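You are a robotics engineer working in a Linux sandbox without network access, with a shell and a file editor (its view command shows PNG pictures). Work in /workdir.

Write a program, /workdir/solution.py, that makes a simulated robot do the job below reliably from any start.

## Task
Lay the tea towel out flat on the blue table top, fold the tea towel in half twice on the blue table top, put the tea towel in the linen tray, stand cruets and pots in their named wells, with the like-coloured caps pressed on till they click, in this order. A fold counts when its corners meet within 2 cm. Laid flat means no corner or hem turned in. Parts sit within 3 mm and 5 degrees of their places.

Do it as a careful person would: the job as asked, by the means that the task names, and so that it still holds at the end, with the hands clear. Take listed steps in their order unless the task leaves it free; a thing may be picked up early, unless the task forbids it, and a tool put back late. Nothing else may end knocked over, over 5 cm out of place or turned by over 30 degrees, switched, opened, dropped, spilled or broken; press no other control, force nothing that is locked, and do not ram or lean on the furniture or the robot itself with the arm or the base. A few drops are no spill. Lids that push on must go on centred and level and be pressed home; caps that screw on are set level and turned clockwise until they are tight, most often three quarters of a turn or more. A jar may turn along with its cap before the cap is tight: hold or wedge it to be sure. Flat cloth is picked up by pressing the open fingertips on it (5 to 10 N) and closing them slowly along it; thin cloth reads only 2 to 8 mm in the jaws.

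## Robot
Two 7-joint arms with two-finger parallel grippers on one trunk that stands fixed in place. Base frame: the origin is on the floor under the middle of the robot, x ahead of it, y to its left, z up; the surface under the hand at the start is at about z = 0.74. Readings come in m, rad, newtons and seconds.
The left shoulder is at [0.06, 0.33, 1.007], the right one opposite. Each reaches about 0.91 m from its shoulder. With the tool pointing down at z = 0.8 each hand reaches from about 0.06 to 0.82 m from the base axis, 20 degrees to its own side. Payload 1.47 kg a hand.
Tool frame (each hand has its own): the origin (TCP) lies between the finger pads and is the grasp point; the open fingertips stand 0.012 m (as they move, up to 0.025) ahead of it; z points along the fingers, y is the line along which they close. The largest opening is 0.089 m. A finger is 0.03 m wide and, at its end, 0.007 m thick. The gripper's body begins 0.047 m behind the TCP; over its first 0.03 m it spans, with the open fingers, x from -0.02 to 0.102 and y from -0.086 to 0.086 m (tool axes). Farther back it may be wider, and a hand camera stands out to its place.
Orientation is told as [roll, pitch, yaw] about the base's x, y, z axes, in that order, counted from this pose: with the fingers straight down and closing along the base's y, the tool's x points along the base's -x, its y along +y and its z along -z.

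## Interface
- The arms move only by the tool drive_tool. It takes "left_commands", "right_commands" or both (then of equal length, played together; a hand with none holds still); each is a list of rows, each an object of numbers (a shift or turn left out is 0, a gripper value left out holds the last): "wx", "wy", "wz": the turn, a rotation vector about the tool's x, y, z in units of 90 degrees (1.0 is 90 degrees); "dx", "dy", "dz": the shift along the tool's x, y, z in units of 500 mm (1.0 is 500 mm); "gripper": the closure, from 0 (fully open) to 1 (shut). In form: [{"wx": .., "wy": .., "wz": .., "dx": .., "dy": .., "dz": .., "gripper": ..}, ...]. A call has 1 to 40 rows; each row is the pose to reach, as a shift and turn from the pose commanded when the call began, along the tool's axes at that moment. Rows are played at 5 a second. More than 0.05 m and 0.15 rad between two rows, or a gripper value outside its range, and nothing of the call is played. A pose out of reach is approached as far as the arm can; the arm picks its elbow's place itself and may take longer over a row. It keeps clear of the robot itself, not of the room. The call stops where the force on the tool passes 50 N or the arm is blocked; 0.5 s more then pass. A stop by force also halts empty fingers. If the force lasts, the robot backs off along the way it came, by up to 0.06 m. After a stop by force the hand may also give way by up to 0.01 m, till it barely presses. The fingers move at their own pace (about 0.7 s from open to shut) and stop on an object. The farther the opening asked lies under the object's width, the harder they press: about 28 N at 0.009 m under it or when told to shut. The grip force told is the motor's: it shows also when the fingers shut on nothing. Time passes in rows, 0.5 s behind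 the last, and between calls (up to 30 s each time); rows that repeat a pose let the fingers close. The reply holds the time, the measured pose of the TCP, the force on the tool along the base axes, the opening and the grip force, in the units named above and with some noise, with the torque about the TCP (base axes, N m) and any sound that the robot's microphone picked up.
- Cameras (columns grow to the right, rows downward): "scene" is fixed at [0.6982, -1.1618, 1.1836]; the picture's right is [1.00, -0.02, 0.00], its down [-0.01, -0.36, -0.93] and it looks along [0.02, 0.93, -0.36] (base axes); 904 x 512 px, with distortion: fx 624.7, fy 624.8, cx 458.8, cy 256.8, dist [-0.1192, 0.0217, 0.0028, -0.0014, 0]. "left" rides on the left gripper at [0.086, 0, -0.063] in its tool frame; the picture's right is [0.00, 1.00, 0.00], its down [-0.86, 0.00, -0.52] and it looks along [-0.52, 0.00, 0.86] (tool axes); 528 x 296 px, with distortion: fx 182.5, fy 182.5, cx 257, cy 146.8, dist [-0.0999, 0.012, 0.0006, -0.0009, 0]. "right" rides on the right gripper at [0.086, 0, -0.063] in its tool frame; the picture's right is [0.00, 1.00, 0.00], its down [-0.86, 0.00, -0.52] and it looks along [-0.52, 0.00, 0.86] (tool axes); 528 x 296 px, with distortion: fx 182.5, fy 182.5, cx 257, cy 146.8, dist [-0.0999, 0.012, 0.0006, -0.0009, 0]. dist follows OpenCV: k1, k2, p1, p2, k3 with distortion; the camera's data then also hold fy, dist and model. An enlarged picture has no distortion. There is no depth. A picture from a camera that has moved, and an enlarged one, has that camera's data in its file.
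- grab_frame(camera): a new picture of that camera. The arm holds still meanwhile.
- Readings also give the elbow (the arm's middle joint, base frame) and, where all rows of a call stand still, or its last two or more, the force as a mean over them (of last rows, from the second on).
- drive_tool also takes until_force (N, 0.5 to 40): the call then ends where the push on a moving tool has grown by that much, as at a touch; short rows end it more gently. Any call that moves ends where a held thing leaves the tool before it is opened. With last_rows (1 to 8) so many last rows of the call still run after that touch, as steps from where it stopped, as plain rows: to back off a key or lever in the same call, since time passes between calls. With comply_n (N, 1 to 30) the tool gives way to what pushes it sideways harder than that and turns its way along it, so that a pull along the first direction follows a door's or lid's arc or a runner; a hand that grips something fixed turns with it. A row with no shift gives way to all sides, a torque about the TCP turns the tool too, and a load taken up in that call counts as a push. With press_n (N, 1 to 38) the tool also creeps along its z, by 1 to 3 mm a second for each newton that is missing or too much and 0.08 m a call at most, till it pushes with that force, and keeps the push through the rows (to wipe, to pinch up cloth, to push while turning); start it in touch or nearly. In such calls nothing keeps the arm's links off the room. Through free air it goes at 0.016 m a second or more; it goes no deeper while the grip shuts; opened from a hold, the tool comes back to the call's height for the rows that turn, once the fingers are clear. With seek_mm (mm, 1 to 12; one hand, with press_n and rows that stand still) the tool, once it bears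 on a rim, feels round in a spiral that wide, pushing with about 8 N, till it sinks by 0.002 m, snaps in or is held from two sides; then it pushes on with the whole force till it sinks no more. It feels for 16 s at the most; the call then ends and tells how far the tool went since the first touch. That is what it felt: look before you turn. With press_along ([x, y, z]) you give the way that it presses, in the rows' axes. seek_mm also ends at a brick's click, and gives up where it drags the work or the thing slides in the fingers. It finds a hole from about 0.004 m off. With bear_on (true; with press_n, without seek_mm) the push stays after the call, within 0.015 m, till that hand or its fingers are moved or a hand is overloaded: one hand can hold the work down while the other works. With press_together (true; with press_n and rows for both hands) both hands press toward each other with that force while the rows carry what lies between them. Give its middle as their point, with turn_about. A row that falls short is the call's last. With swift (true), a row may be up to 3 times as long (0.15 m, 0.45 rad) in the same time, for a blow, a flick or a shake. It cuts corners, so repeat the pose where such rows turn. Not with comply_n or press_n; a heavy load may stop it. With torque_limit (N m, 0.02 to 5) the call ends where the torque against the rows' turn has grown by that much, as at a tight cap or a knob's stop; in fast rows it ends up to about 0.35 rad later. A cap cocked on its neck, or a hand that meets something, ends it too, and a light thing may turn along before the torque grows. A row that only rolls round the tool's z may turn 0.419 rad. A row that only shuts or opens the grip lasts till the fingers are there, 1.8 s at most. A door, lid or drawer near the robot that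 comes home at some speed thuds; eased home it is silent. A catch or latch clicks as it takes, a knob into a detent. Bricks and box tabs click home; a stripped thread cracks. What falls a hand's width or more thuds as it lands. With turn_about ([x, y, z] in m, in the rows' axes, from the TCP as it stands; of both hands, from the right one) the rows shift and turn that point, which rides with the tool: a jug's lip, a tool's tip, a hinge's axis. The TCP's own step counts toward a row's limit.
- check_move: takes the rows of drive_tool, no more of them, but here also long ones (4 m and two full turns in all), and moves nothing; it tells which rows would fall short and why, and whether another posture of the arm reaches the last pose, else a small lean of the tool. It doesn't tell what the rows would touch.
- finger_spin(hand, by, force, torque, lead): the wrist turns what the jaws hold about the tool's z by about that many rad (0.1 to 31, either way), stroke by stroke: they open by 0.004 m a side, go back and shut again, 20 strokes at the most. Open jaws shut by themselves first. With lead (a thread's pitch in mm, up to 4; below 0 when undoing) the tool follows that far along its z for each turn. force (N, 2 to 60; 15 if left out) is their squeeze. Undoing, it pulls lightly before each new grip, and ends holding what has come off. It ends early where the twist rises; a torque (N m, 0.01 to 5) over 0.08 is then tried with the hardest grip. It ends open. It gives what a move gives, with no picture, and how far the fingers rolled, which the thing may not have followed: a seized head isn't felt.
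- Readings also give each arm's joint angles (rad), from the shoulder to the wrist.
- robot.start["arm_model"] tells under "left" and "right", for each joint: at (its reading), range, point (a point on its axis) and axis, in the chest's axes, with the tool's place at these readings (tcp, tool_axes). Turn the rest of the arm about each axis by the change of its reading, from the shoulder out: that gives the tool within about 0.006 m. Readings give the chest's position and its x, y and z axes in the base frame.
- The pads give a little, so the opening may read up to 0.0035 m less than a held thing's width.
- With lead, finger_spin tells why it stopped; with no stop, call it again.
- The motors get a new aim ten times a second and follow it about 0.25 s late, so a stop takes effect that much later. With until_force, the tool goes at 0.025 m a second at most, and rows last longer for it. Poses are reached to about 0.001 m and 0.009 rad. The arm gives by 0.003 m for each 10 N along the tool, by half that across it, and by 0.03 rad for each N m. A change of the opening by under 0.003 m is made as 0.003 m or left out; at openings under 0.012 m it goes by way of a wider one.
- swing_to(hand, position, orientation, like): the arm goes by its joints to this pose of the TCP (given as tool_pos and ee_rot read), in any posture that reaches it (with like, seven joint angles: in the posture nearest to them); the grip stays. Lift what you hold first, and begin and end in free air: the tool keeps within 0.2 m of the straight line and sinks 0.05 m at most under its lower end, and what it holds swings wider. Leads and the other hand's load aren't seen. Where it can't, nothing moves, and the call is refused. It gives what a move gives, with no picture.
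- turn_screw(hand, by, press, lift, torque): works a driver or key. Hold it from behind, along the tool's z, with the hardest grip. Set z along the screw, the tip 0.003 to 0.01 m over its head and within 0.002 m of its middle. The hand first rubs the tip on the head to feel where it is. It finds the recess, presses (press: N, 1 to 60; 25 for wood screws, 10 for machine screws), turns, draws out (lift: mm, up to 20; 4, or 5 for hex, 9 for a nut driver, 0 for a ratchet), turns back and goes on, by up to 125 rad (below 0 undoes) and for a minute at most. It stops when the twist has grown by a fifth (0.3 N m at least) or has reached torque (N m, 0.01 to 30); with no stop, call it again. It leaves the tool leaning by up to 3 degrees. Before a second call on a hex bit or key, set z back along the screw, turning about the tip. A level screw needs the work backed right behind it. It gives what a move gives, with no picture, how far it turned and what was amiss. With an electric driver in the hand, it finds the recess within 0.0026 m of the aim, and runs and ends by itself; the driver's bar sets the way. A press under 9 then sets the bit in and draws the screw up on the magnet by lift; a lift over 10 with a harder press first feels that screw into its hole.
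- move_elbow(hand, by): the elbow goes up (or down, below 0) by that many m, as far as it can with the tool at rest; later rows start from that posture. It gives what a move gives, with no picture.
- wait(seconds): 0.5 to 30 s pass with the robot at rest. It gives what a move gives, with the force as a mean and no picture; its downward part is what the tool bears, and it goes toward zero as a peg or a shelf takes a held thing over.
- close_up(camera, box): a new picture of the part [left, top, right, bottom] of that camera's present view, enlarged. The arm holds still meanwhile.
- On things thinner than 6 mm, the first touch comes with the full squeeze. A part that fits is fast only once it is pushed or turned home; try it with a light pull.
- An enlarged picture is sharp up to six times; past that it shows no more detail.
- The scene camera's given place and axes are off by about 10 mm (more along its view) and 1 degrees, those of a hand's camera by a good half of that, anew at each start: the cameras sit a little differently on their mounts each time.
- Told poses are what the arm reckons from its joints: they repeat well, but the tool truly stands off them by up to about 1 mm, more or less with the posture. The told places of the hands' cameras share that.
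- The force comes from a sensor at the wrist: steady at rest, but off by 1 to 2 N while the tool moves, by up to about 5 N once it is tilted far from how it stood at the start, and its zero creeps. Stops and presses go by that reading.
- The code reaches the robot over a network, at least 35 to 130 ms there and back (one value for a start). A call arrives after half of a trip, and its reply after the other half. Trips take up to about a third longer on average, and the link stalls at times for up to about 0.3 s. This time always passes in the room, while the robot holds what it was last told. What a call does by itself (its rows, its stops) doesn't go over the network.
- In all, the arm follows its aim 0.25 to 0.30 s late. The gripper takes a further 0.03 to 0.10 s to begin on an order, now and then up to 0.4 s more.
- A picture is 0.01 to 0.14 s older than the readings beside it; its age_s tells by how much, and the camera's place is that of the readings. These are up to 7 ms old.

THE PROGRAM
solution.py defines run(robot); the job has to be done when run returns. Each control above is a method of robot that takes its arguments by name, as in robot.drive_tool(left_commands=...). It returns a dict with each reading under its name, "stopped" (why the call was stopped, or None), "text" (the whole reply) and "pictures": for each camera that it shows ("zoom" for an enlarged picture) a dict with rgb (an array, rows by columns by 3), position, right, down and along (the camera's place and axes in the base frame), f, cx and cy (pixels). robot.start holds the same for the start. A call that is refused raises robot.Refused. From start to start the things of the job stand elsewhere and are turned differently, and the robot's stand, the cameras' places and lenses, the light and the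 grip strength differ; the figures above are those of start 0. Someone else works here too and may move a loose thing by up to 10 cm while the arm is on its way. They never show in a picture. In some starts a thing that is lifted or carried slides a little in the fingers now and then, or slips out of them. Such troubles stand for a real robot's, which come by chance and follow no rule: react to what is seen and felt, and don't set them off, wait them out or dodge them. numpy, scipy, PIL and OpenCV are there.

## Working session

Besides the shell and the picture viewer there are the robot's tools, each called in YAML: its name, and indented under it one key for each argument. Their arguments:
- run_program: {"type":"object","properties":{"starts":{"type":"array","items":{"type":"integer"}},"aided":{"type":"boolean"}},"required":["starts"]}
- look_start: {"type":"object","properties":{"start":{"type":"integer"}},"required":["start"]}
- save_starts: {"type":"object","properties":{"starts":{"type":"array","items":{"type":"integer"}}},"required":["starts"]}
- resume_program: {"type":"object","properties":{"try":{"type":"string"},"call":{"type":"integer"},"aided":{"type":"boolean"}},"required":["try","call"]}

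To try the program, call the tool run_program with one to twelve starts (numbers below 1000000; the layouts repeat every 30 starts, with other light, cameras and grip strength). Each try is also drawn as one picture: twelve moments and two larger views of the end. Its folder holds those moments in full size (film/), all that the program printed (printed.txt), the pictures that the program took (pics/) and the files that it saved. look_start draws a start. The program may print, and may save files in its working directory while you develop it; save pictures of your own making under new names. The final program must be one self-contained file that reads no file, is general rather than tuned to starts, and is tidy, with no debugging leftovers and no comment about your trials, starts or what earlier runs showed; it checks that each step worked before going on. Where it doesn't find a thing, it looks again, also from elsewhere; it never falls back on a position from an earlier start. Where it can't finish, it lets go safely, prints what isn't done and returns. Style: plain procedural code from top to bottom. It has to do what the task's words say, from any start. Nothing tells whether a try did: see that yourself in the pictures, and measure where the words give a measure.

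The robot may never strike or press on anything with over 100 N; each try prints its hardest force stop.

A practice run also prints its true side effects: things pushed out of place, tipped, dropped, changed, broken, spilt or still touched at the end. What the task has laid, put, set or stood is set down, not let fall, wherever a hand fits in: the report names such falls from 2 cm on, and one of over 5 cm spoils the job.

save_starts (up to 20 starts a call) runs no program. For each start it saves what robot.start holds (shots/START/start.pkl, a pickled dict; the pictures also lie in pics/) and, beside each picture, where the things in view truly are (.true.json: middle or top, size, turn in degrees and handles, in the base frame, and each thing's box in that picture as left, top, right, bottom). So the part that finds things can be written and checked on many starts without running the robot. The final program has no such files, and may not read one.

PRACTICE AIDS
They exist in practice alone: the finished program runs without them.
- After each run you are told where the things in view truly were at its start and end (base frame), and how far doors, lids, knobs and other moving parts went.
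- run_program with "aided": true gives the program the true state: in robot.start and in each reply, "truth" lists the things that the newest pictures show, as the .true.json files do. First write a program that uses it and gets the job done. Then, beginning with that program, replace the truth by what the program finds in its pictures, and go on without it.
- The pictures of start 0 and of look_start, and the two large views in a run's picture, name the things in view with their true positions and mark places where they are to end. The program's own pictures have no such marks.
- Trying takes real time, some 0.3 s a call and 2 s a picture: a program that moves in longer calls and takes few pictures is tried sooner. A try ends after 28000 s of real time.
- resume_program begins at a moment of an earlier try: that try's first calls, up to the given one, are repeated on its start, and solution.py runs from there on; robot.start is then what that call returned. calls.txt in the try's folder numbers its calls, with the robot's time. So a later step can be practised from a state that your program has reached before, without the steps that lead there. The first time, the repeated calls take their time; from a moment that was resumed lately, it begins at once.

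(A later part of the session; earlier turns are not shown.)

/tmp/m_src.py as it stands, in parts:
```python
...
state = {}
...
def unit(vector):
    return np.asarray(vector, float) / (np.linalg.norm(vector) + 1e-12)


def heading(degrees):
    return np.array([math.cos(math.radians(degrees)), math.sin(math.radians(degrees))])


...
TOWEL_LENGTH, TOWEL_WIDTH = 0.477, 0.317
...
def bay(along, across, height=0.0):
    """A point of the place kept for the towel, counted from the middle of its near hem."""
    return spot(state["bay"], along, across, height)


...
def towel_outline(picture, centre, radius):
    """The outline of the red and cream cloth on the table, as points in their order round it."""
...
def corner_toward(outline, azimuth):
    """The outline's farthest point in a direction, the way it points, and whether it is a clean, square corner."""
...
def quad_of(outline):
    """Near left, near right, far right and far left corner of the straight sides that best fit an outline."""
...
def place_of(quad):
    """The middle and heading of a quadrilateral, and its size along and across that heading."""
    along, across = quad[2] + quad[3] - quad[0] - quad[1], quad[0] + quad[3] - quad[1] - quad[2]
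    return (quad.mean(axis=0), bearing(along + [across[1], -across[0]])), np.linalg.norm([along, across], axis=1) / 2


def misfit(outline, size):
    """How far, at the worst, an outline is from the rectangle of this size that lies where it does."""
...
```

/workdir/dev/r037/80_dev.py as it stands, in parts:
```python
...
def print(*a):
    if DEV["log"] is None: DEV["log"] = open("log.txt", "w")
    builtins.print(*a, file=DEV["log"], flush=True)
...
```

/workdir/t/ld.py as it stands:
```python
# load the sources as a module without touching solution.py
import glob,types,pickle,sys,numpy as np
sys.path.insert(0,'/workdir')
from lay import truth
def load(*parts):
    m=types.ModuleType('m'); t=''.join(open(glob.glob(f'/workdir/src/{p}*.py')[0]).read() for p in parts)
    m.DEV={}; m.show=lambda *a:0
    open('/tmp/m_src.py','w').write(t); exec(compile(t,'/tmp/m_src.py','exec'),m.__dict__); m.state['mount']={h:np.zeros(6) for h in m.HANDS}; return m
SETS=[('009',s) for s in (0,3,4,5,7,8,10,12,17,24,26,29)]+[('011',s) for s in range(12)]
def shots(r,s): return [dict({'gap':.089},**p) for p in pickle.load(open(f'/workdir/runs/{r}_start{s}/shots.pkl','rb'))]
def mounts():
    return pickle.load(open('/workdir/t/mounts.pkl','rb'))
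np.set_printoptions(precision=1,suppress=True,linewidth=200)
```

```bash
cd /workdir && cat src/30_find.py; cat build.py sm.sh
```

```text
# ---------------------------------------------------------------- finding things

CRUET = dict(radius=0.021, height=0.102, shoulder=0.07, grip=0.05, rims=((0.102, 0.0053), (0.102, 0.0075), (0.07, 0.021)),
             profile=((0, 0.021), (0.07, 0.021), (0.087, 0.0095), (0.102, 0.0075)))
POT = dict(radius=0.018, height=0.06, shoulder=0.05, grip=0.031, rims=((0.06, 0.012), (0.05, 0.018)),
           profile=((0, 0.018), (0.05, 0.018), (0.06, 0.012)))
CAP = dict(radius=0.0135, height=0.02, shoulder=0.02, grip=0.004, rims=((0.02, 0.0133),),
           profile=((0, 0.0135), (0.02, 0.0135)))
SHAPE = {"oil cruet": CRUET, "vinegar cruet": CRUET, "salt pot": POT, "pepper pot": POT, "green cap": CAP, "purple cap": CAP}
COLOUR = {"oil cruet": "green", "vinegar cruet": "purple", "salt pot": "cream", "pepper pot": "dark",
          "green cap": "green", "purple cap": "purple"}
TABLE_SIZE = (0.69, 1.09)
TRAY_SIZE, TRAY_HEIGHT = (0.32, 0.24), 0.05
STAND_SIZE, STAND_HEIGHT, WELL_FLOOR = (0.132, 0.14), 0.024, 0.007
WELL_COLUMN, WELL_ROWS, LABEL_ROWS = 0.033, (0.04, -0.03), (0.008, -0.059)


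def ramp(values, low, high):
    return np.clip((values - low) / (high - low), 0, 1)


def likeness(picture, colour):
    """How well each pixel fits a named colour, from 0 to 1."""
    red, blue, light = np.moveaxis(tints(picture), -1, 0)
    hue, chroma = np.degrees(np.arctan2(blue, red)), np.hypot(red, blue)
    green = ramp(chroma, 0.15, 0.3) * ramp(np.abs(hue + 100), 36, 26)
    purple = ramp(chroma, 0.14, 0.26) * ramp(np.abs(hue - 35), 45, 32)
    if colour == "dark":
        step = int(picture["f"] / 22)
        around = cv2.resize(ndimage.percentile_filter(light[::step, ::step], 65, size=13), light.shape[::-1])
        return ramp(around - light, 0.25, 0.75) * (1 - green) * (1 - purple) * ramp(red, 0.7, 0.5)
    if colour == "cream":
        return ramp(chroma, 0.2, 0.3) * ramp(chroma, 0.68, 0.58) * ramp(np.abs(hue + 57), 22, 14) * ramp(light, -0.95, -0.7)
    if colour == "wood":
        return ramp(np.abs(hue + 50), 24, 16)
    if colour == "blue":
        return ramp(red - blue, 0.3, 0.18) * ramp(chroma, 0.28, 0.2) * ramp(light, -1.2, -0.9)
    fit = green if colour == "green" else purple
    return np.maximum(fit, ndimage.binary_fill_holes(fit > 0.5))


def mean_seen(samples, enough=0.5):
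    """The mean, for each row of sampled points, over the views that show enough of the row."""
    total = weight = 0
    for values, seen in samples:
        counts = seen.mean(axis=-1) >= enough
        total = total + counts * (values * seen).sum(axis=-1) / np.maximum(seen.sum(axis=-1), 1)
        weight = weight + counts
    return total / np.maximum(weight, 1)


def find_table(pictures):
    """The near right and the far left corner of the blue top."""
    views = [flatten(picture, likeness(picture, "blue"), (0.62, -0.3), 0.5, 0.003) for picture in pictures]
    labels = ndimage.label(tidy(mean_seen([(blue[..., None], seen[..., None]) for blue, seen, _ in views]) > 0.5, 5))[0]
    blue, grid = labels == 1 + np.argmax(np.bincount(labels.ravel())[1:]), views[0][2]
    fronts = np.where(blue, grid[..., 0], 9).min(axis=0)[blue.sum(axis=0) > 50]
    rights = np.where(blue, grid[..., 1], 9).min(axis=1)[blue.sum(axis=1) > 50]
    corner = np.array([np.percentile(fronts, 35), np.percentile(rights, 35)])
    return corner, corner + TABLE_SIZE


def on_table(points, margin):
    low, high = np.array(state["table"])
    return np.all((points[..., :2] > low + margin) & (points[..., :2] < high - margin), axis=-1)


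def local(points, place):
    """Points in the axes of a place, which is (centre, yaw)."""
    return (np.asarray(points)[..., :2] - place[0]) @ np.stack([heading(place[1]), heading(place[1] + 90)], axis=1)


def spot(place, along, across, height=0.0):
    return above(place[0] + along * heading(place[1]) + across * heading(place[1] + 90), height)


def clear_of(points, place, size):
    """How far points lie outside a rectangle."""
    beyond = np.abs(local(points, place)) - np.array(size) / 2
    return np.linalg.norm(np.maximum(beyond, 0), axis=-1) + np.minimum(beyond.max(axis=-1), 0)


def floor_at(place):
    """The height of what a thing at this place stands on."""
    if not state["wells"] or clear_of(place, state["stand"], STAND_SIZE) > 0:
        return 0.0
    return WELL_FLOOR if min(distance(local(place, state["stand"]), well) for well in state["wells"].values()) < 0.006 else STAND_HEIGHT


def refine(score, start, reach, step):
    """The best parameters on ever finer grids round `start`, and their score."""
    best, reach, step = np.array(start, float), np.array(reach, float), np.array(step, float)
    for _ in range(3):
        trials = best + np.array(list(itertools.product(*[np.arange(-r, r + s / 2, s) for r, s in zip(reach, step)])))
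        scores = score(trials)
        best, reach, step = trials[np.argmax(scores)], step, step / 3
    return best, scores.max()


def placed(points, trials):
    """A model's points at each of many places (x, y, yaw)."""
    return np.einsum("tij,pj->tpi", about_z(trials[:, 2:]), points) + (trials * [1, 1, 0])[:, None]


def table_points(step, margin=0.0):
    low, high = state["table"]
    return np.stack(np.meshgrid(*[np.arange(a + margin, b - margin, step) for a, b in zip(low, high)]), axis=-1).reshape(-1, 2)


def tinted(pictures, images, places, height):
    """Those of the places at which, at this height, some picture shows the colour."""
    points = np.column_stack([places, np.full(len(places), TABLE_Z + height)])[None]
    return places[np.max([np.prod(sample(picture, image, points), axis=0)[0] for picture, image in zip(pictures, images)], axis=0) > 0.2]


def find_wooden(pictures, size, height, chroma, places):
    """Where among these places a wooden rectangle of this size and depth of colour lies, or None."""
    images = [likeness(picture, "wood") * ramp(np.linalg.norm(tints(picture)[..., :2], axis=-1), chroma - 0.06, chroma + 0.06)
              for picture in pictures]
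    shares = np.linspace(-1, 1, 5)
    border = np.array([(a, b) for a in shares for b in shares if max(abs(a), abs(b)) == 1])
    inner, outer = [np.array([above(point, height) for margin in margins for point in border * (np.array(size) / 2 + margin)])
                    for margins in ((-0.003, -0.01, -0.025), (0.003, 0.01, 0.025))]

    def score(trials):
        insides, outsides = [[sample(picture, image, placed(points, trials)) for picture, image in zip(pictures, images)]
                             for points in (inner, outer)]
        return mean_seen(insides, 0.7) - mean_seen(outsides)

    trials = np.array([(*place, yaw) for place in tinted(pictures, images, places, height) for yaw in range(-90, 90, 10)])
    if len(trials) == 0:
        return None
    best, fit = refine(score, trials[np.argmax(score(trials))], [0.016, 0.016, 9], [0.004, 0.004, 3])
    DEV["score"] = fit  #dev
    return (best[:2], best[2]) if fit > 0.55 else None


def find_tray(pictures):
    return find_wooden(pictures, TRAY_SIZE, TRAY_HEIGHT, 0.5, table_points(0.015, 0.11))


def find_stand(pictures):
    places = table_points(0.01, 0.05)
    return find_wooden(pictures, STAND_SIZE, STAND_HEIGHT, 0.3, places[clear_of(places, state["tray"], TRAY_SIZE) > 0.06])


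def contrast(picture, image, inner, outer):
    """How sharply the image changes between pairs of points, as a mean over each row of pairs."""
    (one, seen), (two, _) = sample(picture, image, inner), sample(picture, image, outer)
    return mean_seen([(np.sqrt(np.linalg.norm(one - two, axis=-1)), seen)], 0.2)


def fit_stand(picture, place):
    """The stand's exact place, by where its outline parts wood from table."""
    colours, camera = cv2.GaussianBlur(tints(picture)[..., :2], (0, 0), 1.0), camera_of(picture)[0]
    inner, outer = [], []
    for normal in np.array([(1, 0), (0, 1), (-1, 0), (0, -1)]):
        middle = normal * STAND_SIZE / 2
        height = 0.0 if (local(camera, place) - middle) @ normal > 0 else STAND_HEIGHT
        for share in np.linspace(-0.058, 0.058, 14):
            inner.append([*(middle + share * normal[::-1] - 0.0009 * normal), TABLE_Z + height])
            outer.append([*(middle + share * normal[::-1] + 0.0009 * normal), TABLE_Z + height])

    best, score = refine(lambda trials: contrast(picture, colours, placed(inner, trials), placed(outer, trials)),
                         [*place[0], place[1]], [0.012, 0.012, 8], [0.0015, 0.0015, 1.6])
    return (best[:2], best[2]), score


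def read_labels(picture, place):
    """Turn the stand's place till its labels lie under its wells; tell the wells apart by the length of their names."""
    light = log_colours(picture["rgb"])[..., 2]

    def lettering(turned, column, row):
        patch = [[spot(turned, column + x, row + y, STAND_HEIGHT) for x in np.arange(-0.026, 0.0261, 0.001)]
                 for y in np.arange(-0.004, 0.0041, 0.001)]
        return (sample(picture, light, np.array(patch))[0] > wood + 0.4).any(axis=0).mean()

    top, seen, grid = flatten(picture, light, place[0], 0.06, 0.002, STAND_HEIGHT)
    wood = np.percentile(top[seen & (clear_of(grid, place, STAND_SIZE) < 0)], 65)
    readings = []
    for turn in (0, 90, 180, 270):
        turned = (place[0], wrap(place[1] + turn))
        readings.append((np.array([[lettering(turned, side * WELL_COLUMN, row) for side in (-1, 1)] for row in LABEL_ROWS]), turned))
    lengths, place = max(readings, key=lambda reading: reading[0].min() + reading[0].mean())
    if lengths.min() < 0.2:
        raise Trouble("the names on the stand cannot be read")
    wells = {}
    for row, pair, names in zip(WELL_ROWS, lengths, (("oil cruet", "vinegar cruet"), ("salt pot", "pepper pot"))):
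        wells.update({name: (WELL_COLUMN * (2 * side - 1), row) for name, side in zip(names, np.argsort(pair))})
    return place, wells


def behind_others(camera, points, name):
    """Which points line up, for a camera, with a taller thing whose place is known."""
    hidden = np.zeros(points.shape[:-1], bool)
    for other, place in state["things"].items():
        shape = SHAPE[other]
        if shape["height"] > SHAPE[name]["height"]:
            for height in np.linspace(0, shape["height"], 6):
                crossing = camera + (points - camera) * (camera[2] - TABLE_Z - height) / (camera[2] - points[..., 2:])
                hidden |= np.linalg.norm(crossing[..., :2] - place, axis=-1) < shape["radius"] * (1.15 if height < 0.09 else 0.7)
    return hidden


def upright_fit(picture, image, name, places, floor):
    """For each place, how a thing standing there stands out in a likeness image, sampled over its body."""
    shape, camera = SHAPE[name], camera_of(picture)[0]
    radius, heights = shape["radius"], floor + shape["shoulder"] * np.array([0.2, 0.5, 0.8, 1.0])
    away = (places - camera[:2]) / (np.linalg.norm(places - camera[:2], axis=1, keepdims=True) + 1e-9)

    def values(offsets):
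        points = np.stack([np.column_stack([places + ahead * away + aside * away[:, ::-1] * [1, -1], np.full(len(places), TABLE_Z + z)])
                           for ahead, aside, z in offsets], axis=1)
        found, seen = sample(picture, image, points)
        return found, seen & ~behind_others(camera, points, name)

    inside, seen = values([(0, side * 0.65 * radius, z) for z in heights for side in (-1, 0, 1)]
                          + [(-0.65 * radius, 0, heights[0]), (0.65 * radius, 0, heights[-1]), (0, 0, floor + 0.9 * shape["height"])])
    wide = radius + 0.006
    outside = values([(0, side * wide, z) for z in heights[1:] for side in (-1, 1)]
                     + [(-wide, 0, floor), (wide, 0, floor + shape["height"])] * 2)[0]
    return inside - outside.mean(axis=1, keepdims=True), seen


def find_thing(pictures, name, near=(0.62, -0.2), reach=0.5, least=0.55, floor=0.0):
    """Where, within reach of a point, a thing is on the open table or, with a floor, on the stand; else None."""
    images = [likeness(picture, COLOUR[name]) for picture in pictures]
    places = table_points(0.003, -0.01)
    beside_stand = clear_of(places, state["stand"], STAND_SIZE)
    places = places[(np.linalg.norm(places - near, axis=1) < reach) & (clear_of(places, state["tray"], TRAY_SIZE) > 0.005)
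                    & (beside_stand < 0 if floor else beside_stand > 0.005)]
    places = tinted(pictures, images, places, floor + SHAPE[name]["height"] / 3) if len(places) else places
    if len(places) == 0:
        return None
    scores = mean_seen([upright_fit(picture, image, name, places, floor) for picture, image in zip(pictures, images)], 0.6)
    best = (scores > scores.max() - 0.06) & (np.linalg.norm(places - places[np.argmax(scores)], axis=1) < 0.025)
    DEV["score"] = scores.max()  #dev
    return places[best].mean(axis=0) if scores.max() > least else None


def fit_upright(picture, name, place, floor=0.0):
    """The exact place of a round thing, by its rims and its outline."""
    shape, colours = SHAPE[name], log_colours(picture["rgb"])
    facing = bearing(camera_of(picture)[0][:2] - place)
    marks = [(height, radius, angle) for height, radius in shape["rims"] for angle in range(0, 360, 10)]
    marks += [(height, shape["radius"], facing + angle) for height in np.linspace(0.4, 1, 8) * shape["shoulder"] for angle in (-85, 85)]
    marks += [(0, shape["radius"], facing + angle) for angle in range(-80, 81, 10) if floor == 0]
    inner, outer = [np.array([above((radius + offset) * heading(angle), floor + height) for height, radius, angle in marks])
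                    for offset in (-0.0007, 0.0007)]

    def score(trials):
        shifts = np.column_stack([trials, np.zeros(len(trials))])[:, None]
        return contrast(picture, colours, inner + shifts, outer + shifts)

    return refine(score, place, [0.0099, 0.0099], [0.0009, 0.0009])[0]


def covered(picture, image, name, place, top):
    """The values of an image that a thing covers, with its middle over this place and its top end pointing this way."""
    shape = SHAPE[name]
    middle = above(place, floor_at(place) + (shape["height"] / 2 if top[2] else shape["radius"]))
    circle = CIRCLE @ np.linalg.svd([top])[2][1:]
    rings = project(picture, np.array([middle + (along - shape["height"] / 2) * top + radius * circle
                                       for along, radius in shape["profile"]])).round().astype(np.int32)
    mask = np.zeros(image.shape, np.uint8)
    for pair in zip(rings, rings[1:]):
        cv2.fillConvexPoly(mask, cv2.convexHull(np.vstack(pair)), 1)
    return image[mask > 0]


def fit_resting(picture, name, near):
    """The place of a thing that may stand, lie or be upside down, and the way its top end points; None if nothing fits."""
    image, shape = likeness(picture, COLOUR[name]), SHAPE[name]

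    def top_of(trial):
        return np.append(heading(trial[2]), 0) if len(trial) == 3 else UP

    def score(trials):
        return np.array([(covered(picture, image, name, trial[:2], top_of(trial)) - 0.5).sum() for trial in trials])

    reach = shape["height"] / 2
    fits = [refine(score, near, [0.012, 0.012], [0.004, 0.004]), refine(score, [*near, 0], [reach, reach, 180], [reach / 3, reach / 3, 30])]
    fits.append(refine(score, fits[1][0] + [0, 0, 180], [0.012, 0.012, 8], [0.004, 0.004, 4]))
    best = max(fits, key=lambda fit: fit[1] * (1.03 if len(fit[0]) == 2 else 1))[0]
    place, top = best[:2], top_of(best)
    values = covered(picture, image, name, place, top)
    rim, hollow = [sample(picture, log_colours(picture["rgb"])[..., 2], ring(place, radius, floor_at(place) + CAP["height"]))[0]
                   for radius in (0.011, 0.006)]
    DEV["rest"] = round(fits[1][1] / fits[0][1], 2), round(fits[2][1] / fits[0][1], 2), round(values.mean(), 2), round(float(np.median(rim) - np.percentile(hollow, 30)), 2)  #dev
    if values.sum() <= values.size / 2:
        return None
    return place, -top if shape is CAP and top[2] and np.median(rim) - np.percentile(hollow, 30) > 0.25 else top


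import sys,re
# usage: build.py [final] parts...
a=sys.argv[1:]; final=a[0]=='final'
if final: a=a[1:]
import glob
t=''.join(open(glob.glob(f'/workdir/src/{p}*.py')[0]).read() for p in a)
if final: t=''.join(l for l in t.splitlines(True) if not l.rstrip().endswith('#dev'))
compile(t,'solution.py','exec'); open('/workdir/solution.py','w').write(t); print(len(t.splitlines()),'lines')
#!/bin/bash
for d in $(ls -d runs/$1_start* | sort -V); do echo "== $d $(grep -oE ' t[0-9]+/[0-9]+' $d/log.txt | tail -1)"; grep -E "^(${2:-STAGE|span|LOOK|TROUBLE|ROOM|FIT|MATCH|GRIP|CORNER})" $d/log.txt | sed -E 's/(span 0\.[0-9]{3})[0-9]*/\1/; s/, /,/g; s/ +/ /g; s/\. / /g' | cut -c1-130 | tr '\n' ';' ; echo; done
```

```bash
cd /workdir; ./sm.sh 037 'STAGE|FIT|TROUBLE|Trying' | cut -c1-900
```

```text
== runs/037_start1  t808/2465
STAGE flatten;FIT [473 313.] [ 6 9 3 13.] [-13 9.];STAGE fold1;FIT [242 328.] [6 6 4 2.] [-8 15.];STAGE turn;FIT [332 241.] [0 4 8 1.] [-7 14.];STAGE fold2;FIT [206 250.] [ 3 19 3 16.] [-14 52.];STAGE tray;Trying again: stopped in row 8 (right hand): the held thing left the tool; the commanded pose is now the measured one.;Trying again: the fingers met something on their way round the vinegar cruet.;Trying again: the fingers met something on their way round the vinegar cruet.;Trying again: the fingers met something on their way round the vinegar cruet.;Trying again: the fingers met something on their way round the vinegar cruet.;Trying again: the fingers met something on their way round the vinegar cruet.;Trying again: the fingers met something on their way round the vinegar cruet.;Trying again: the fingers met something on their way round the vinegar cruet.;Trying again: the fingers met
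== runs/037_start2  t576/1971
STAGE flatten;FIT [472 306.] [ 8 8 17 6.] [-15 3.];STAGE fold1;FIT [236 313.] [5 5 4 3.] [-6 4.];STAGE turn;FIT [316 234.] [1 6 5 2.] [-6 2.];STAGE fold2;FIT [165 270.] [ 0 11 12 18.] [-16 60.];STAGE tray;STAGE done;
== runs/037_start3  t818/2434
Trying again: stopped in row 5 (right hand): the held thing left the tool; the commanded pose is now the measured one.;STAGE flatten;FIT [473 307.] [ 7 16 18 7.] [-15 5.];STAGE fold1;FIT [233 320.] [11 10 2 9.] [-11 8.];STAGE turn;FIT [324 230.] [ 5 11 12 2.] [-13 10.];STAGE fold2;FIT [185 277.] [27 17 12 29.] [-21 57.];STAGE tray;Trying again: stopped in row 5 (right hand): the held thing left the tool; the commanded pose is now the measured one.;STAGE done;
== runs/037_start4  t662/2380
STAGE flatten;FIT [465 304.] [ 6 10 8 16.] [-16 2.];STAGE fold1;FIT [234 311.] [4 8 3 9.] [-7 2.];STAGE turn;FIT [313 231.] [6 5 8 2.] [-7 2.];STAGE fold2;FIT [164 238.] [ 8 4 1 11.] [-8 7.];STAGE tray;Trying again: the right hand did not get where it was sent.;TROUBLE the purple cap is not to be seen;
== runs/037_start5  t670/2338
STAGE flatten;FIT [471 302.] [ 9 5 26 10.] [-32 7.];STAGE fold1;FIT [233 323.] [11 8 3 10.] [-9 10.];STAGE turn;FIT [325 233.] [10 11 10 3.] [-11 10.];STAGE fold2;FIT [168 237.] [9 5 2 7.] [-9 9.];STAGE tray;STAGE done;
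== runs/037_start6  t693/2413
STAGE flatten;FIT [471 306.] [10 9 14 15.] [-14 3.];STAGE fold1;FIT [235 313.] [8 7 4 6.] [-9 2.];STAGE turn;FIT [316 235.] [7 7 7 6.] [-11 3.];STAGE fold2;FIT [178 265.] [13 18 6 20.] [-19 39.];STAGE tray;Trying again: the right hand did not get where it was sent.;TROUBLE the green cap is not to be seen;
== runs/037_start7  t422/1963
STAGE flatten;FIT [465 301.] [11 12 58 16.] [-44 6.];TROUBLE late;
== runs/037_start8  t840/2969
STAGE flatten;TROUBLE the towel's opposite corners were not found;FIT [321 113.] [136 144 149 137.] [-126 -74.];STAGE flatten;FIT [471 306.] [ 6 11 10 15.] [-13 2.];STAGE fold1;FIT [236 314.] [3 8 4 3.] [-7 2.];STAGE turn;FIT [317 232.] [2 4 9 4.] [-8 2.];STAGE fold2;FIT [162 236.] [5 4 4 7.] [-5 3.];STAGE tray;Trying again: the right hand did not get where it was sent.;TROUBLE the purple cap is not to be seen;
== runs/037_start9  t600/2069
STAGE flatten;FIT [471 308.] [ 8 7 16 6.] [-14 5.];STAGE fold1;FIT [237 313.] [4 6 2 3.] [-6 2.];STAGE turn;FIT [317 236.] [2 5 3 2.] [-4 2.];STAGE fold2;FIT [184 278.] [27 14 16 22.] [-18 49.];STAGE tray;STAGE done;
== runs/037_start10  t648/2115
STAGE flatten;FIT [469 304.] [10 7 18 10.] [-15 3.];STAGE fold1;FIT [235 310.] [7 7 6 3.] [-7 3.];STAGE turn;FIT [314 232.] [3 8 6 4.] [-6 1.];STAGE fold2;FIT [169 242.] [ 3 16 8 2.] [-12 13.];STAGE tray;Trying again: stopped in row 13 (right hand): the held thing left the tool; the commanded pose is now the measured one.;STAGE done;
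== runs/037_start11  t812/2852
Trying again: the pepper pot is not in the fingers.;STAGE flatten;TROUBLE no corner of the towel lies free;FIT [ 94 453.] [195 192 170 174.] [-158 78.];STAGE flatten;FIT [471 306.] [ 8 2 16 8.] [-13 4.];STAGE fold1;FIT [238 326.] [17 13 6 6.] [-16 15.];STAGE turn;FIT [324 236.] [ 1 11 10 8.] [-11 12.];STAGE fold2;FIT [168 248.] [16 8 5 15.] [-15 13.];STAGE tray;Trying again: the right hand did not get where it was sent.;TROUBLE the purple cap is not to be seen;
== runs/037_start12  t498/2082
STAGE flatten;FIT [464 304.] [15 17 7 25.] [-22 5.];STAGE fold1;FIT [234 311.] [9 7 1 7.] [-7 2.];STAGE turn;FIT [314 233.] [6 8 9 3.] [-9 1.];STAGE fold2;TROUBLE the left hand did not get where it was sent;
```

```bash
cd /workdir && for s in 1 2 3 4 5 6 8 9 10 11 12; do echo "== $s"; awk '/STAGE fold1/{p=1} /STAGE turn/{p=0} p' runs/037_start$s/log.txt | grep -E "GRIP|MATCH|FIT|pinch|TORQUE" | cut -c1-200 | tail -5; grep -B3 "STAGE fold1" runs/037_start$s/log.txt | grep LOOK; done
```

```text
== 1
143 squeeze<pinch t257/1174 L[641,213,766] F[0,-1,5] g2.2/28 R[648,-31,766] F[1,1,6] g2.2/28 C[[39,-166,1],[27,148,2],[433,177,1],[475,-126,3]] o0.89
144 set_gap<pinch t258/1178 L[641,213,766] F[0,-1,5] g2.2/28 R[648,-31,766] F[1,1,6] g2.2/28 C[[39,-166,1],[27,148,2],[433,177,1],[475,-126,3]] o0.89
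GRIP 0.052 10 [0.0022, 0.0022]
MATCH [[31, -22], [-1, -23]] max 337
FIT [242. 328.] [6. 6. 4. 2.] [-8. 15.]
LOOK [[14, -167], [0, 147], [468, 156], [490, -144]] 0.98
== 2
139 squeeze<pinch t257/1046 L[580,122,766] F[1,0,3] g2.4/13 R[581,-124,766] F[1,0,4] g2.4/20 C[[445,-158,1],[446,156,1],[9,156,1],[8,-162,2]] o0.92
140 set_gap<pinch t258/1051 L[580,122,766] F[1,0,3] g2.4/13 R[581,-124,766] F[1,0,4] g2.4/20 C[[445,-158,1],[446,156,1],[9,156,1],[8,-162,2]] o0.92
GRIP 0.044 8 [0.0024, 0.0024]
MATCH [[3, -4], [2, -1]] max 319
FIT [236. 313.] [5. 5. 4. 3.] [-6.  4.]
LOOK [[461, -150], [461, 154], [-10, 155], [-11, -162]] 0.98
== 3
186 squeeze<pinch t339/1304 L[622,98,766] F[0,-1,5] g9.2/25 R[630,-146,766] F[2,0,6] g2.4/12 C[[450,-153,1],[443,158,1],[12,153,1],[15,-164,1]] o0.91
187 set_gap<pinch t340/1308 L[622,98,766] F[0,-1,5] g9.2/26 R[630,-146,766] F[2,0,6] g2.4/12 C[[450,-153,1],[443,158,1],[12,153,1],[15,-164,1]] o0.91
GRIP 0.052 10 [0.0092, 0.0024]
MATCH [[11, -18], [-10, -17]] max 334
FIT [233. 320.] [11. 10.  2.  9.] [-11.   8.]
LOOK [[463, -148], [460, 153], [-12, 151], [-8, -166]] 0.99
== 4
129 squeeze<pinch t265/1285 L[586,121,766] F[0,-1,3] g2.4/28 R[595,-125,766] F[2,0,4] g2.4/12 C[[15,-163,6],[6,153,6],[444,156,1],[454,-153,1]] o0.91
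130 set_gap<pinch t266/1291 L[586,121,766] F[1,-1,3] g2.4/28 R[595,-125,766] F[2,0,4] g2.4/13 C[[15,-163,6],[6,153,6],[444,156,1],[454,-153,1]] o0.91
GRIP 0.044 8 [0.0024, 0.0024]
MATCH [[-4, 8], [1, 3]] max 322
FIT [234. 311.] [4. 8. 3. 9.] [-7.  2.]
LOOK [[-4, -163], [-13, 153], [457, 150], [468, -153]] 0.97
== 5
200 squeeze<pinch t356/1416 L[531,67,767] F[0,-1,6] g7.3/22 R[542,-177,766] F[0,0,3] g2.5/15 C[[451,-155,1],[443,156,1],[14,148,1],[13,-167,1]] o0.91
201 set_gap<pinch t357/1421 L[531,67,767] F[0,-1,6] g7.3/23 R[542,-177,766] F[0,0,3] g2.5/15 C[[451,-155,1],[443,156,1],[14,148,1],[13,-167,1]] o0.91
GRIP 0.052 10 [0.0073, 0.0025]
MATCH [[3, -25], [-21, -18]] max 337
FIT [233. 323.] [11.  8.  3. 10.] [-9. 10.]
LOOK [[460, -124], [458, 153], [-13, 142], [-7, -172]] 0.96
== 6
175 squeeze<pinch t342/1441 L[535,180,767] F[0,-1,3] g2.3/26 R[536,-65,766] F[1,0,4] g2.3/26 C[[447,-157,2],[444,153,1],[20,162,1],[10,-153,1]] o0.89
176 set_gap<pinch t343/1446 L[535,180,767] F[0,-1,3] g2.3/26 R[536,-65,766] F[0,0,4] g2.3/26 C[[447,-157,2],[444,153,1],[20,162,1],[10,-153,1]] o0.89
GRIP 0.044 8 [0.0023, 0.0023]
MATCH [[4, -6], [3, -2]] max 321
FIT [235. 313.] [8. 7. 4. 6.] [-9.  2.]
LOOK [[462, -154], [463, 145], [-8, 153], [-7, -164]] 0.98
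== 8
265 squeeze<pinch t487/2215 L[535,225,766] F[2,-1,3] g2.3/27 R[537,-20,766] F[1,0,4] g2.3/25 C[[9,-157,4],[6,160,1],[445,157,1],[444,-152,6]] o0.92
266 set_gap<pinch t488/2218 L[535,225,766] F[2,0,3] g2.3/26 R[537,-20,766] F[1,0,4] g2.3/25 C[[9,-157,4],[6,160,1],[445,157,1],[444,-152,6]] o0.92
GRIP 0.044 8 [0.0023, 0.0023]
MATCH [[0, -2], [-2, -1]] max 317
FIT [236. 314.] [3. 8. 4. 3.] [-7.  2.]
LOOK [[-9, -158], [-14, 158], [461, 148], [462, -148]] 0.98
== 9
168 squeeze<pinch t299/1171 L[642,26,766] F[1,0,7] g2.9/12 R[636,-221,766] F[1,0,5] g2.4/11 C[[449,-154,1],[449,158,1],[21,162,5],[17,-151,11]] o0.90
169 set_gap<pinch t300/1176 L[642,26,766] F[1,0,7] g2.9/12 R[636,-221,766] F[1,0,5] g2.4/10 C[[449,-154,1],[449,158,1],[21,162,5],[17,-151,11]] o0.90
GRIP 0.052 10 [0.0029, 0.0024]
MATCH [[0, -3], [3, 3]] max 317
FIT [237. 313.] [4. 6. 2. 3.] [-6.  2.]
LOOK [[461, -150], [471, 150], [-5, 160], [-4, -153]] 0.97
== 10
171 squeeze<pinch t303/1160 L[634,67,766] F[0,0,3] g2.9/14 R[631,-180,766] F[0,0,4] g2.6/14 C[[444,-159,1],[451,155,1],[12,161,1],[6,-155,2]] o0.92
172 set_gap<pinch t304/1163 L[634,67,766] F[0,0,4] g2.9/13 R[631,-180,766] F[0,0,4] g2.6/15 C[[444,-159,1],[451,155,1],[12,161,1],[6,-155,2]] o0.92
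GRIP 0.044 8 [0.0029, 0.0026]
MATCH [[3, -2], [3, 1]] max 319
FIT [235. 310.] [7. 7. 6. 3.] [-7.  3.]
LOOK [[458, -152], [463, 151], [-7, 161], [-14, -156]] 0.97
== 11
268 squeeze<pinch t498/2154 L[629,114,766] F[-2,0,6] g3.2/4 R[628,-131,766] F[0,1,6] g3.2/5 C[[425,-174,1],[458,135,1],[18,159,6],[13,-157,4]] o0.90
269 set_gap<pinch t499/2158 L[629,114,766] F[-2,0,6] g3.2/4 R[628,-131,766] F[0,0,6] g3.2/5 C[[425,-174,1],[458,135,1],[18,159,6],[13,-157,4]] o0.90
GRIP 0.052 10 [0.0032, 0.0032]
MATCH [[15, -32], [-32, -32]] max 348
FIT [238. 326.] [17. 13.  6.  6.] [-16.  15.]
LOOK [[458, -153], [465, 150], [-7, 158], [-14, -158]] 0.98
== 12
239 squeeze<pinch t429/1832 L[582,-42,766] F[1,-1,4] g4.0/4 R[584,-287,768] F[1,0,3] g2.4/28 C[[9,-149,1],[13,152,17],[447,148,1],[444,-157,2]] o0.91
240 set_gap<pinch t430/1835 L[582,-42,766] F[1,-1,4] g4.0/4 R[584,-287,768] F[1,0,3] g2.4/27 C[[9,-149,1],[13,152,17],[447,148,1],[444,-157,2]] o0.91
GRIP 0.044 8 [0.004, 0.0024]
MATCH [[-2, 5], [1, -7]] max 314
FIT [234. 311.] [9. 7. 1. 7.] [-7.  2.]
LOOK [[-11, -148], [-6, 154], [462, 135], [459, -155]] 0.96
```

```bash
cd /workdir && cat t/lays.py | head -30; cat tops.py | head -30; cat > t/flatc.py <<'E'
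import sys,glob,pickle,builtins
src=''.join(open(glob.glob(f'/workdir/src/{p}*.py')[0]).read() for p in '10 20 30 35 40 45 50'.split())
src=''.join(l for l in src.splitlines(True) if not l.rstrip().endswith('#dev'))
exec(src)
np.set_printoptions(precision=1,suppress=True,linewidth=200)
for run in sys.argv[1:]:
  for d in sorted(glob.glob(f'/workdir/runs/{run}_start*'),key=lambda s:int(s.split('start')[1])):
    try: shots=pickle.load(open(d+'/shots.pkl','rb'))
    except Exception: continue
    for s in shots or []:
        if s.get('tag')!='top': continue
        tw=[t for t in s['truth'] if t['name']=='tea towel'][0]
        if tw['lies_open']<0.85: continue
        state.update(blue=s['blue'],bay=s['bay'],table=s['table'],mount=s['mount'])
        o=towel_outline(s,bay(0.24,0),0.43)
        try: q=quad_of(o)
        except Trouble: continue
        place,size=place_of(q)
        res=[]
        for ang in (135,-135,-45,45):
            tip,way,clean=corner_toward(o,place[1]+ang)
            index=int(np.argmax(o@heading(place[1]+ang))); sides=[]
            for w in (1,-1):
                walk=np.roll(o,-index,axis=0)[::w]; reach=np.linalg.norm(walk-tip,axis=1)
                sides.append(walk[np.argmax(reach>0.012):np.argmax(reach>=0.06)+1])
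            ways=np.array([unit(x[-1]-x[0]) for x in sides])
            res.append((int(math.degrees(math.acos(ways[0]@ways[1]))),int(1000*np.linalg.norm(o-q[len(res)],axis=1).min()),int(clean)))
        print(d[-11:],tw['lies_open'],np.round(size*1000),round(1000*misfit(o,(TOWEL_LENGTH,TOWEL_WIDTH))),res,[int(1000*(c[2]-.74)) for c in tw['own_corners']], {k:v for k,v in tw.items() if k not in('own_corners','name','box','centre','size','lies_open')})
E
python3 t/flatc.py 037 036 035 034 2>&1 | cut -c1-250
```

```text
import sys; sys.path.insert(0,'/workdir/t')
from kin import *
for s in range(30):
    m,S,f,th=setup(s)
    print(s,'front %.3f'%S['table'][0][0],'y %.2f..%.2f'%(S['table'][0][1],S['table'][1][1]),'bay',np.round(S['bay'][0]*100),S['bay'][1],'tray',np.round(S['tray'][0]*100),S['tray'][1], 'stand',np.round(S['stand'][0]*100))
# tops.py run starts last : overhead shots, rectified, with true corners
import sys,pickle,numpy as np,cv2
sys.path.insert(0,'/workdir/t')
from ld import load
m=load(10,20,30,35,40); rows=[]; last=int(sys.argv[3]); W=int(sys.argv[4]) if len(sys.argv)>4 else 380
for s in sys.argv[2].split(','):
    S=[p for p in pickle.load(open(f'runs/{sys.argv[1]}_start{s}/shots.pkl','rb')) if p.get('tag') in ('top','tray')]; row=[]
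    m.state['mount']=next(p for p in S if 'mount' in p)['mount']
    if len(sys.argv)>5: S=[p for p in S if next(t for t in p["truth"] if t["name"]=="tea towel")["lies_open"]>0.9]
    for p in S[-last:]:
        c=np.array(next(t for t in p['truth'] if t['name']=='tea towel')['own_corners']); mid=np.array(next(t for t in p['truth'] if t['name']=='tea towel')['centre'][:2])
        r=0.28 if np.ptp(c[:,0])>0.4 else 0.2 if np.ptp(c[:,:2],axis=0).max()>0.2 else 0.16; cell=2*r/W
        im=m.flatten(p,p['rgb'],mid,r,cell,0.004)[0][:W,:W,::-1].astype(float); im=np.clip(im*min(2.2,215/np.percentile(im,97)),0,255).astype(np.uint8).copy()
        for i,k in enumerate(c):
            q=(int((mid[1]+r-k[1])/cell),int((mid[0]+r-k[0])/cell)); cv2.circle(im,q,2,(0,255,255),1); cv2.putText(im,str(i),q,0,0.4,(0,255,255))
        cv2.putText(im,s,(3,15),0,0.6,(0,255,0),2); row.append(im)
    while len(row)<last: row.append(np.zeros((W,W,3),np.uint8))
    rows.append(np.hstack(row))
if last==1:
    while len(rows)%4: rows.append(rows[0]*0)
    rows=[np.hstack(rows[i:i+4]) for i in range(0,len(rows),4)]
cv2.imwrite('v.png',np.vstack(rows))
/037_start1 0.98 [473. 313.] 13 [(89, 7, 1), (89, 6, 0), (82, 0, 0), (84, 3, 0)] [1, 2, 3, 4] {'corners': [[0.407, 0.237, 0.742], [0.421, -0.077, 0.741], [0.897, -0.054, 0.744], [0.875, 0.246, 0.743]], 'top_z': 0.753}
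/037_start2 0.98 [472. 306.] 17 [(91, 3, 1), (91, 8, 1), (91, 5, 0), (84, 0, 1)] [1, 1, 1, 2] {'corners': [[0.346, 0.155, 0.741], [0.345, -0.162, 0.742], [0.817, -0.15, 0.741], [0.817, 0.154, 0.741]], 'top_z': 0.753}
/037_start3 0.99 [473. 307.] 18 [(91, 4, 1), (106, 16, 0), (90, 7, 0), (82, 0, 0)] [1, 1, 1, 1] {'corners': [[0.389, 0.131, 0.741], [0.393, -0.186, 0.741], [0.864, -0.168, 0.741], [0.861, 0.133, 0.741]], 'top_z': 0.752}
/037_start4 0.97 [465. 304.] 16 [(88, 4, 1), (89, 0, 1), (84, 2, 1), (81, 3, 0)] [6, 6, 1, 1] {'corners': [[0.349, 0.153, 0.746], [0.358, -0.163, 0.746], [0.83, -0.153, 0.741], [0.819, 0.15, 0.741]], 'top_z': 0.753}
/037_start5 0.96 [471. 302.] 32 [(91, 2, 1), (88, 7, 0), (77, 6, 0), (84, 1, 1)] [1, 1, 1, 1] {'corners': [[0.297, 0.092, 0.741], [0.303, -0.222, 0.741], [0.77, -0.174, 0.757], [0.768, 0.103, 0.741]], 'top_z': 0.77}
/037_start6 0.98 [471. 306.] 15 [(91, 7, 1), (90, 5, 1), (93, 5, 0), (86, 3, 0)] [1, 1, 1, 1] {'corners': [[0.302, 0.213, 0.741], [0.303, -0.104, 0.741], [0.772, -0.094, 0.741], [0.773, 0.205, 0.741]], 'top_z': 0.755}
/037_start7 0.94 [465. 301.] 58 [(89, 4, 1), (91, 14, 0), (109, 31, 0), (83, 1, 0)] [1, 1, 8, 2] {'corners': [[0.444, -0.13, 0.741], [0.91, -0.103, 0.756], [0.943, 0.131, 0.748], [0.474, 0.185, 0.741]], 'top_z': 0.76}
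/037_start8 0.98 [471. 306.] 15 [(90, 3, 1), (93, 6, 1), (86, 0, 1), (90, 2, 0)] [4, 1, 1, 5] {'corners': [[0.297, 0.258, 0.741], [0.302, -0.058, 0.744], [0.773, -0.048, 0.745], [0.772, 0.248, 0.741]], 'top_z': 0.754}
/037_start9 0.97 [471. 308.] 16 [(90, 2, 1), (91, 6, 1), (86, 2, 0), (81, 2, 0)] [1, 1, 6, 11] {'corners': [[0.402, 0.06, 0.746], [0.403, -0.253, 0.751], [0.868, -0.25, 0.741], [0.878, 0.05, 0.741]], 'top_z': 0.751}
037_start10 0.97 [469. 304.] 18 [(91, 4, 1), (88, 5, 1), (90, 5, 0), (81, 0, 0)] [1, 1, 1, 2] {'corners': [[0.397, 0.101, 0.741], [0.39, -0.216, 0.742], [0.862, -0.212, 0.741], [0.867, 0.091, 0.741]], 'top_z': 0.751}
037_start11 0.98 [471. 306.] 16 [(88, 2, 1), (88, 1, 1), (89, 3, 0), (84, 1, 0)] [1, 1, 6, 5] {'corners': [[0.397, 0.148, 0.746], [0.39, -0.168, 0.745], [0.862, -0.163, 0.741], [0.869, 0.14, 0.741]], 'top_z': 0.752}
037_start12 0.96 [464. 304.] 25 [(97, 13, 1), (93, 8, 0), (79, 2, 0), (90, 5, 0)] [1, 17, 1, 1] {'corners': [[0.353, -0.016, 0.757], [0.348, -0.318, 0.741], [0.818, -0.325, 0.741], [0.821, -0.035, 0.741]], 'top_z': 0.757}
/036_start2 0.97 [471. 306.] 18 [(90, 3, 1), (98, 12, 0), (90, 7, 0), (82, 1, 0)] [1, 1, 1, 3] {'corners': [[0.335, 0.154, 0.741], [0.335, -0.163, 0.743], [0.806, -0.15, 0.741], [0.806, 0.155, 0.741]], 'top_z': 0.752}
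/036_start4 0.98 [469. 308.] 34 [(91, 3, 1), (95, 6, 0), (100, 10, 0), (115, 29, 0)] [1, 4, 1, 1] {'corners': [[0.352, 0.138, 0.741], [0.364, -0.176, 0.744], [0.826, -0.145, 0.741], [0.799, 0.14, 0.741]], 'top_z': 0.762}
/036_start8 0.97 [470. 307.] 12 [(91, 3, 1), (91, 6, 1), (84, 1, 1), (90, 1, 1)] [2, 1, 3, 1] {'corners': [[0.289, 0.252, 0.741], [0.295, -0.064, 0.742], [0.766, -0.051, 0.741], [0.761, 0.251, 0.743]], 'top_z': 0.75}
```

```bash
cd /workdir && grep -n -B16 -A3 "did not get where" runs/037_start4/log.txt | cut -c1-220 | tail -24; echo; grep -n -A14 "TOUCH green" runs/037_start2/log.txt | cut -c1-220;  cat t/ld.py
```

```text
292-273 bring<fetch t576/2230 R[530,-345,901] F[0,0,0] g26.7/24
293-274 bring<fetch t578/2235 R[648,-250,900] F[0,1,0] g26.7/25
294-275 lower_till_touch<work_in t583/2245 R[647,-251,868] F[0,0,0] g26.7/25 STOP stopped in row 19 (right hand): the force on the tool changed by as much as was asked; the
295-TOUCH purple cap 1.9
296-276 press_down<put_cap_on t585/2250 R[651,-251,866] F[-3,0,20] g26.7/24 !!heard: snap
297-PRESS 21 {} snap [ 3.9  0.5 -1.4]
298-277 release<put_cap_on t586/2252 R[647,-251,851] F[0,1,0] g36.8/0
299-278 release<put_cap_on t588/2254 R[647,-251,883] F[0,1,0] g36.8/0
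300-279 rise<fly t589/2255 R[647,-251,898] F[1,1,0] g36.8/0
301-280 fly<press_top t590/2258 R[647,-251,913] F[0,1,0] g0.0/22
302-281 lower_till_touch<press_top t594/2264 R[648,-251,882] F[0,1,1] g0.0/22 STOP stopped in row 18 (right hand): the force on the tool changed by as much as was asked; the
303-TOP purple cap True -0.2
304-282 press_down<press_top t596/2269 R[652,-250,882] F[-6,0,26] g0.0/22
305-PRESS 26 {} None [3.4 0.4 0.1]
306-TOP purple cap False -0.1
307-283 press_top<put_cap_on t598/2273 R[644,-251,903] F[0,1,0] g0.0/22
308:Trying again: the right hand did not get where it was sent.
309-TRUTH retry woo[681,-292,752]/0 oil[635,-315,798]/0 vin[649,-251,798]/0 sal[704,-330,777]/0 pep[717,-265,777]/0 gre[414,-479,750]/0 pur[649,-251,847]/0
310-285 set_gap<take_back t599/2277 R[644,-251,903] F[0,1,0] g43.3/0
311-286 rise<rest t601/2279 R[644,-251,965] F[0,1,0] g43.3/0

276:TOUCH green cap 2.2
277-271 press_down<put_cap_on t540/1903 R[744,-472,868] F[-4,0,20] g26.9/25 !!heard: snap
278-PRESS 21 {} snap [ 3.  -0.8 -1.4]
279-272 release<put_cap_on t541/1906 R[741,-471,851] F[0,0,0] g37.2/0
280-273 release<put_cap_on t542/1908 R[740,-471,882] F[0,0,0] g37.2/0
281-TRUTH green cap woo[739,-420,752]/0 oil[742,-472,798]/0 vin[690,-433,798]/0 sal[783,-415,777]/0 pep[731,-376,777]/0 gre[742,-472,847]/0 pur[523,-406,750]/0
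282-274 rise<fly t543/1909 R[741,-472,900] F[0,0,1] g37.2/0
283-275 fly<examine t546/1912 R[461,-394,922] F[0,-1,1] g88.4/0
284-EXAM purple cap (array([ 0.523, -0.406]), array([0., 0., 1.])) 1.0 (np.float32(0.84), np.float32(0.84), np.float32(0.98), 0.07) [0.4 0.5]
285-277 fly<locate_stand t549/1918 R[678,-412,933] F[0,-1,1] g88.4/0
286-STAND [0.6 0.1] 0.45 143.6
287-PLAN purple cap 0 10.0 -15 8.0 -15
288-PLAN purple cap 0 10.0 -15 8.0 -15
289-279 fly<fetch t551/1922 R[523,-406,849] F[0,0,0] g42.8/0
290-SEEN purple cap [0.6 0.6]
# load the sources as a module without touching solution.py
import glob,types,pickle,sys,numpy as np
sys.path.insert(0,'/workdir')
from lay import truth
def load(*parts):
    m=types.ModuleType('m'); t=''.join(open(glob.glob(f'/workdir/src/{p}*.py')[0]).read() for p in parts)
    m.DEV={}; m.show=lambda *a:0
    open('/tmp/m_src.py','w').write(t); exec(compile(t,'/tmp/m_src.py','exec'),m.__dict__); m.state['mount']={h:np.zeros(6) for h in m.HANDS}; return m
SETS=[('009',s) for s in (0,3,4,5,7,8,10,12,17,24,26,29)]+[('011',s) for s in range(12)]
def shots(r,s): return [dict({'gap':.089},**p) for p in pickle.load(open(f'/workdir/runs/{r}_start{s}/shots.pkl','rb'))]
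def mounts():
    return pickle.load(open('/workdir/t/mounts.pkl','rb'))
np.set_printoptions(precision=1,suppress=True,linewidth=200)
```

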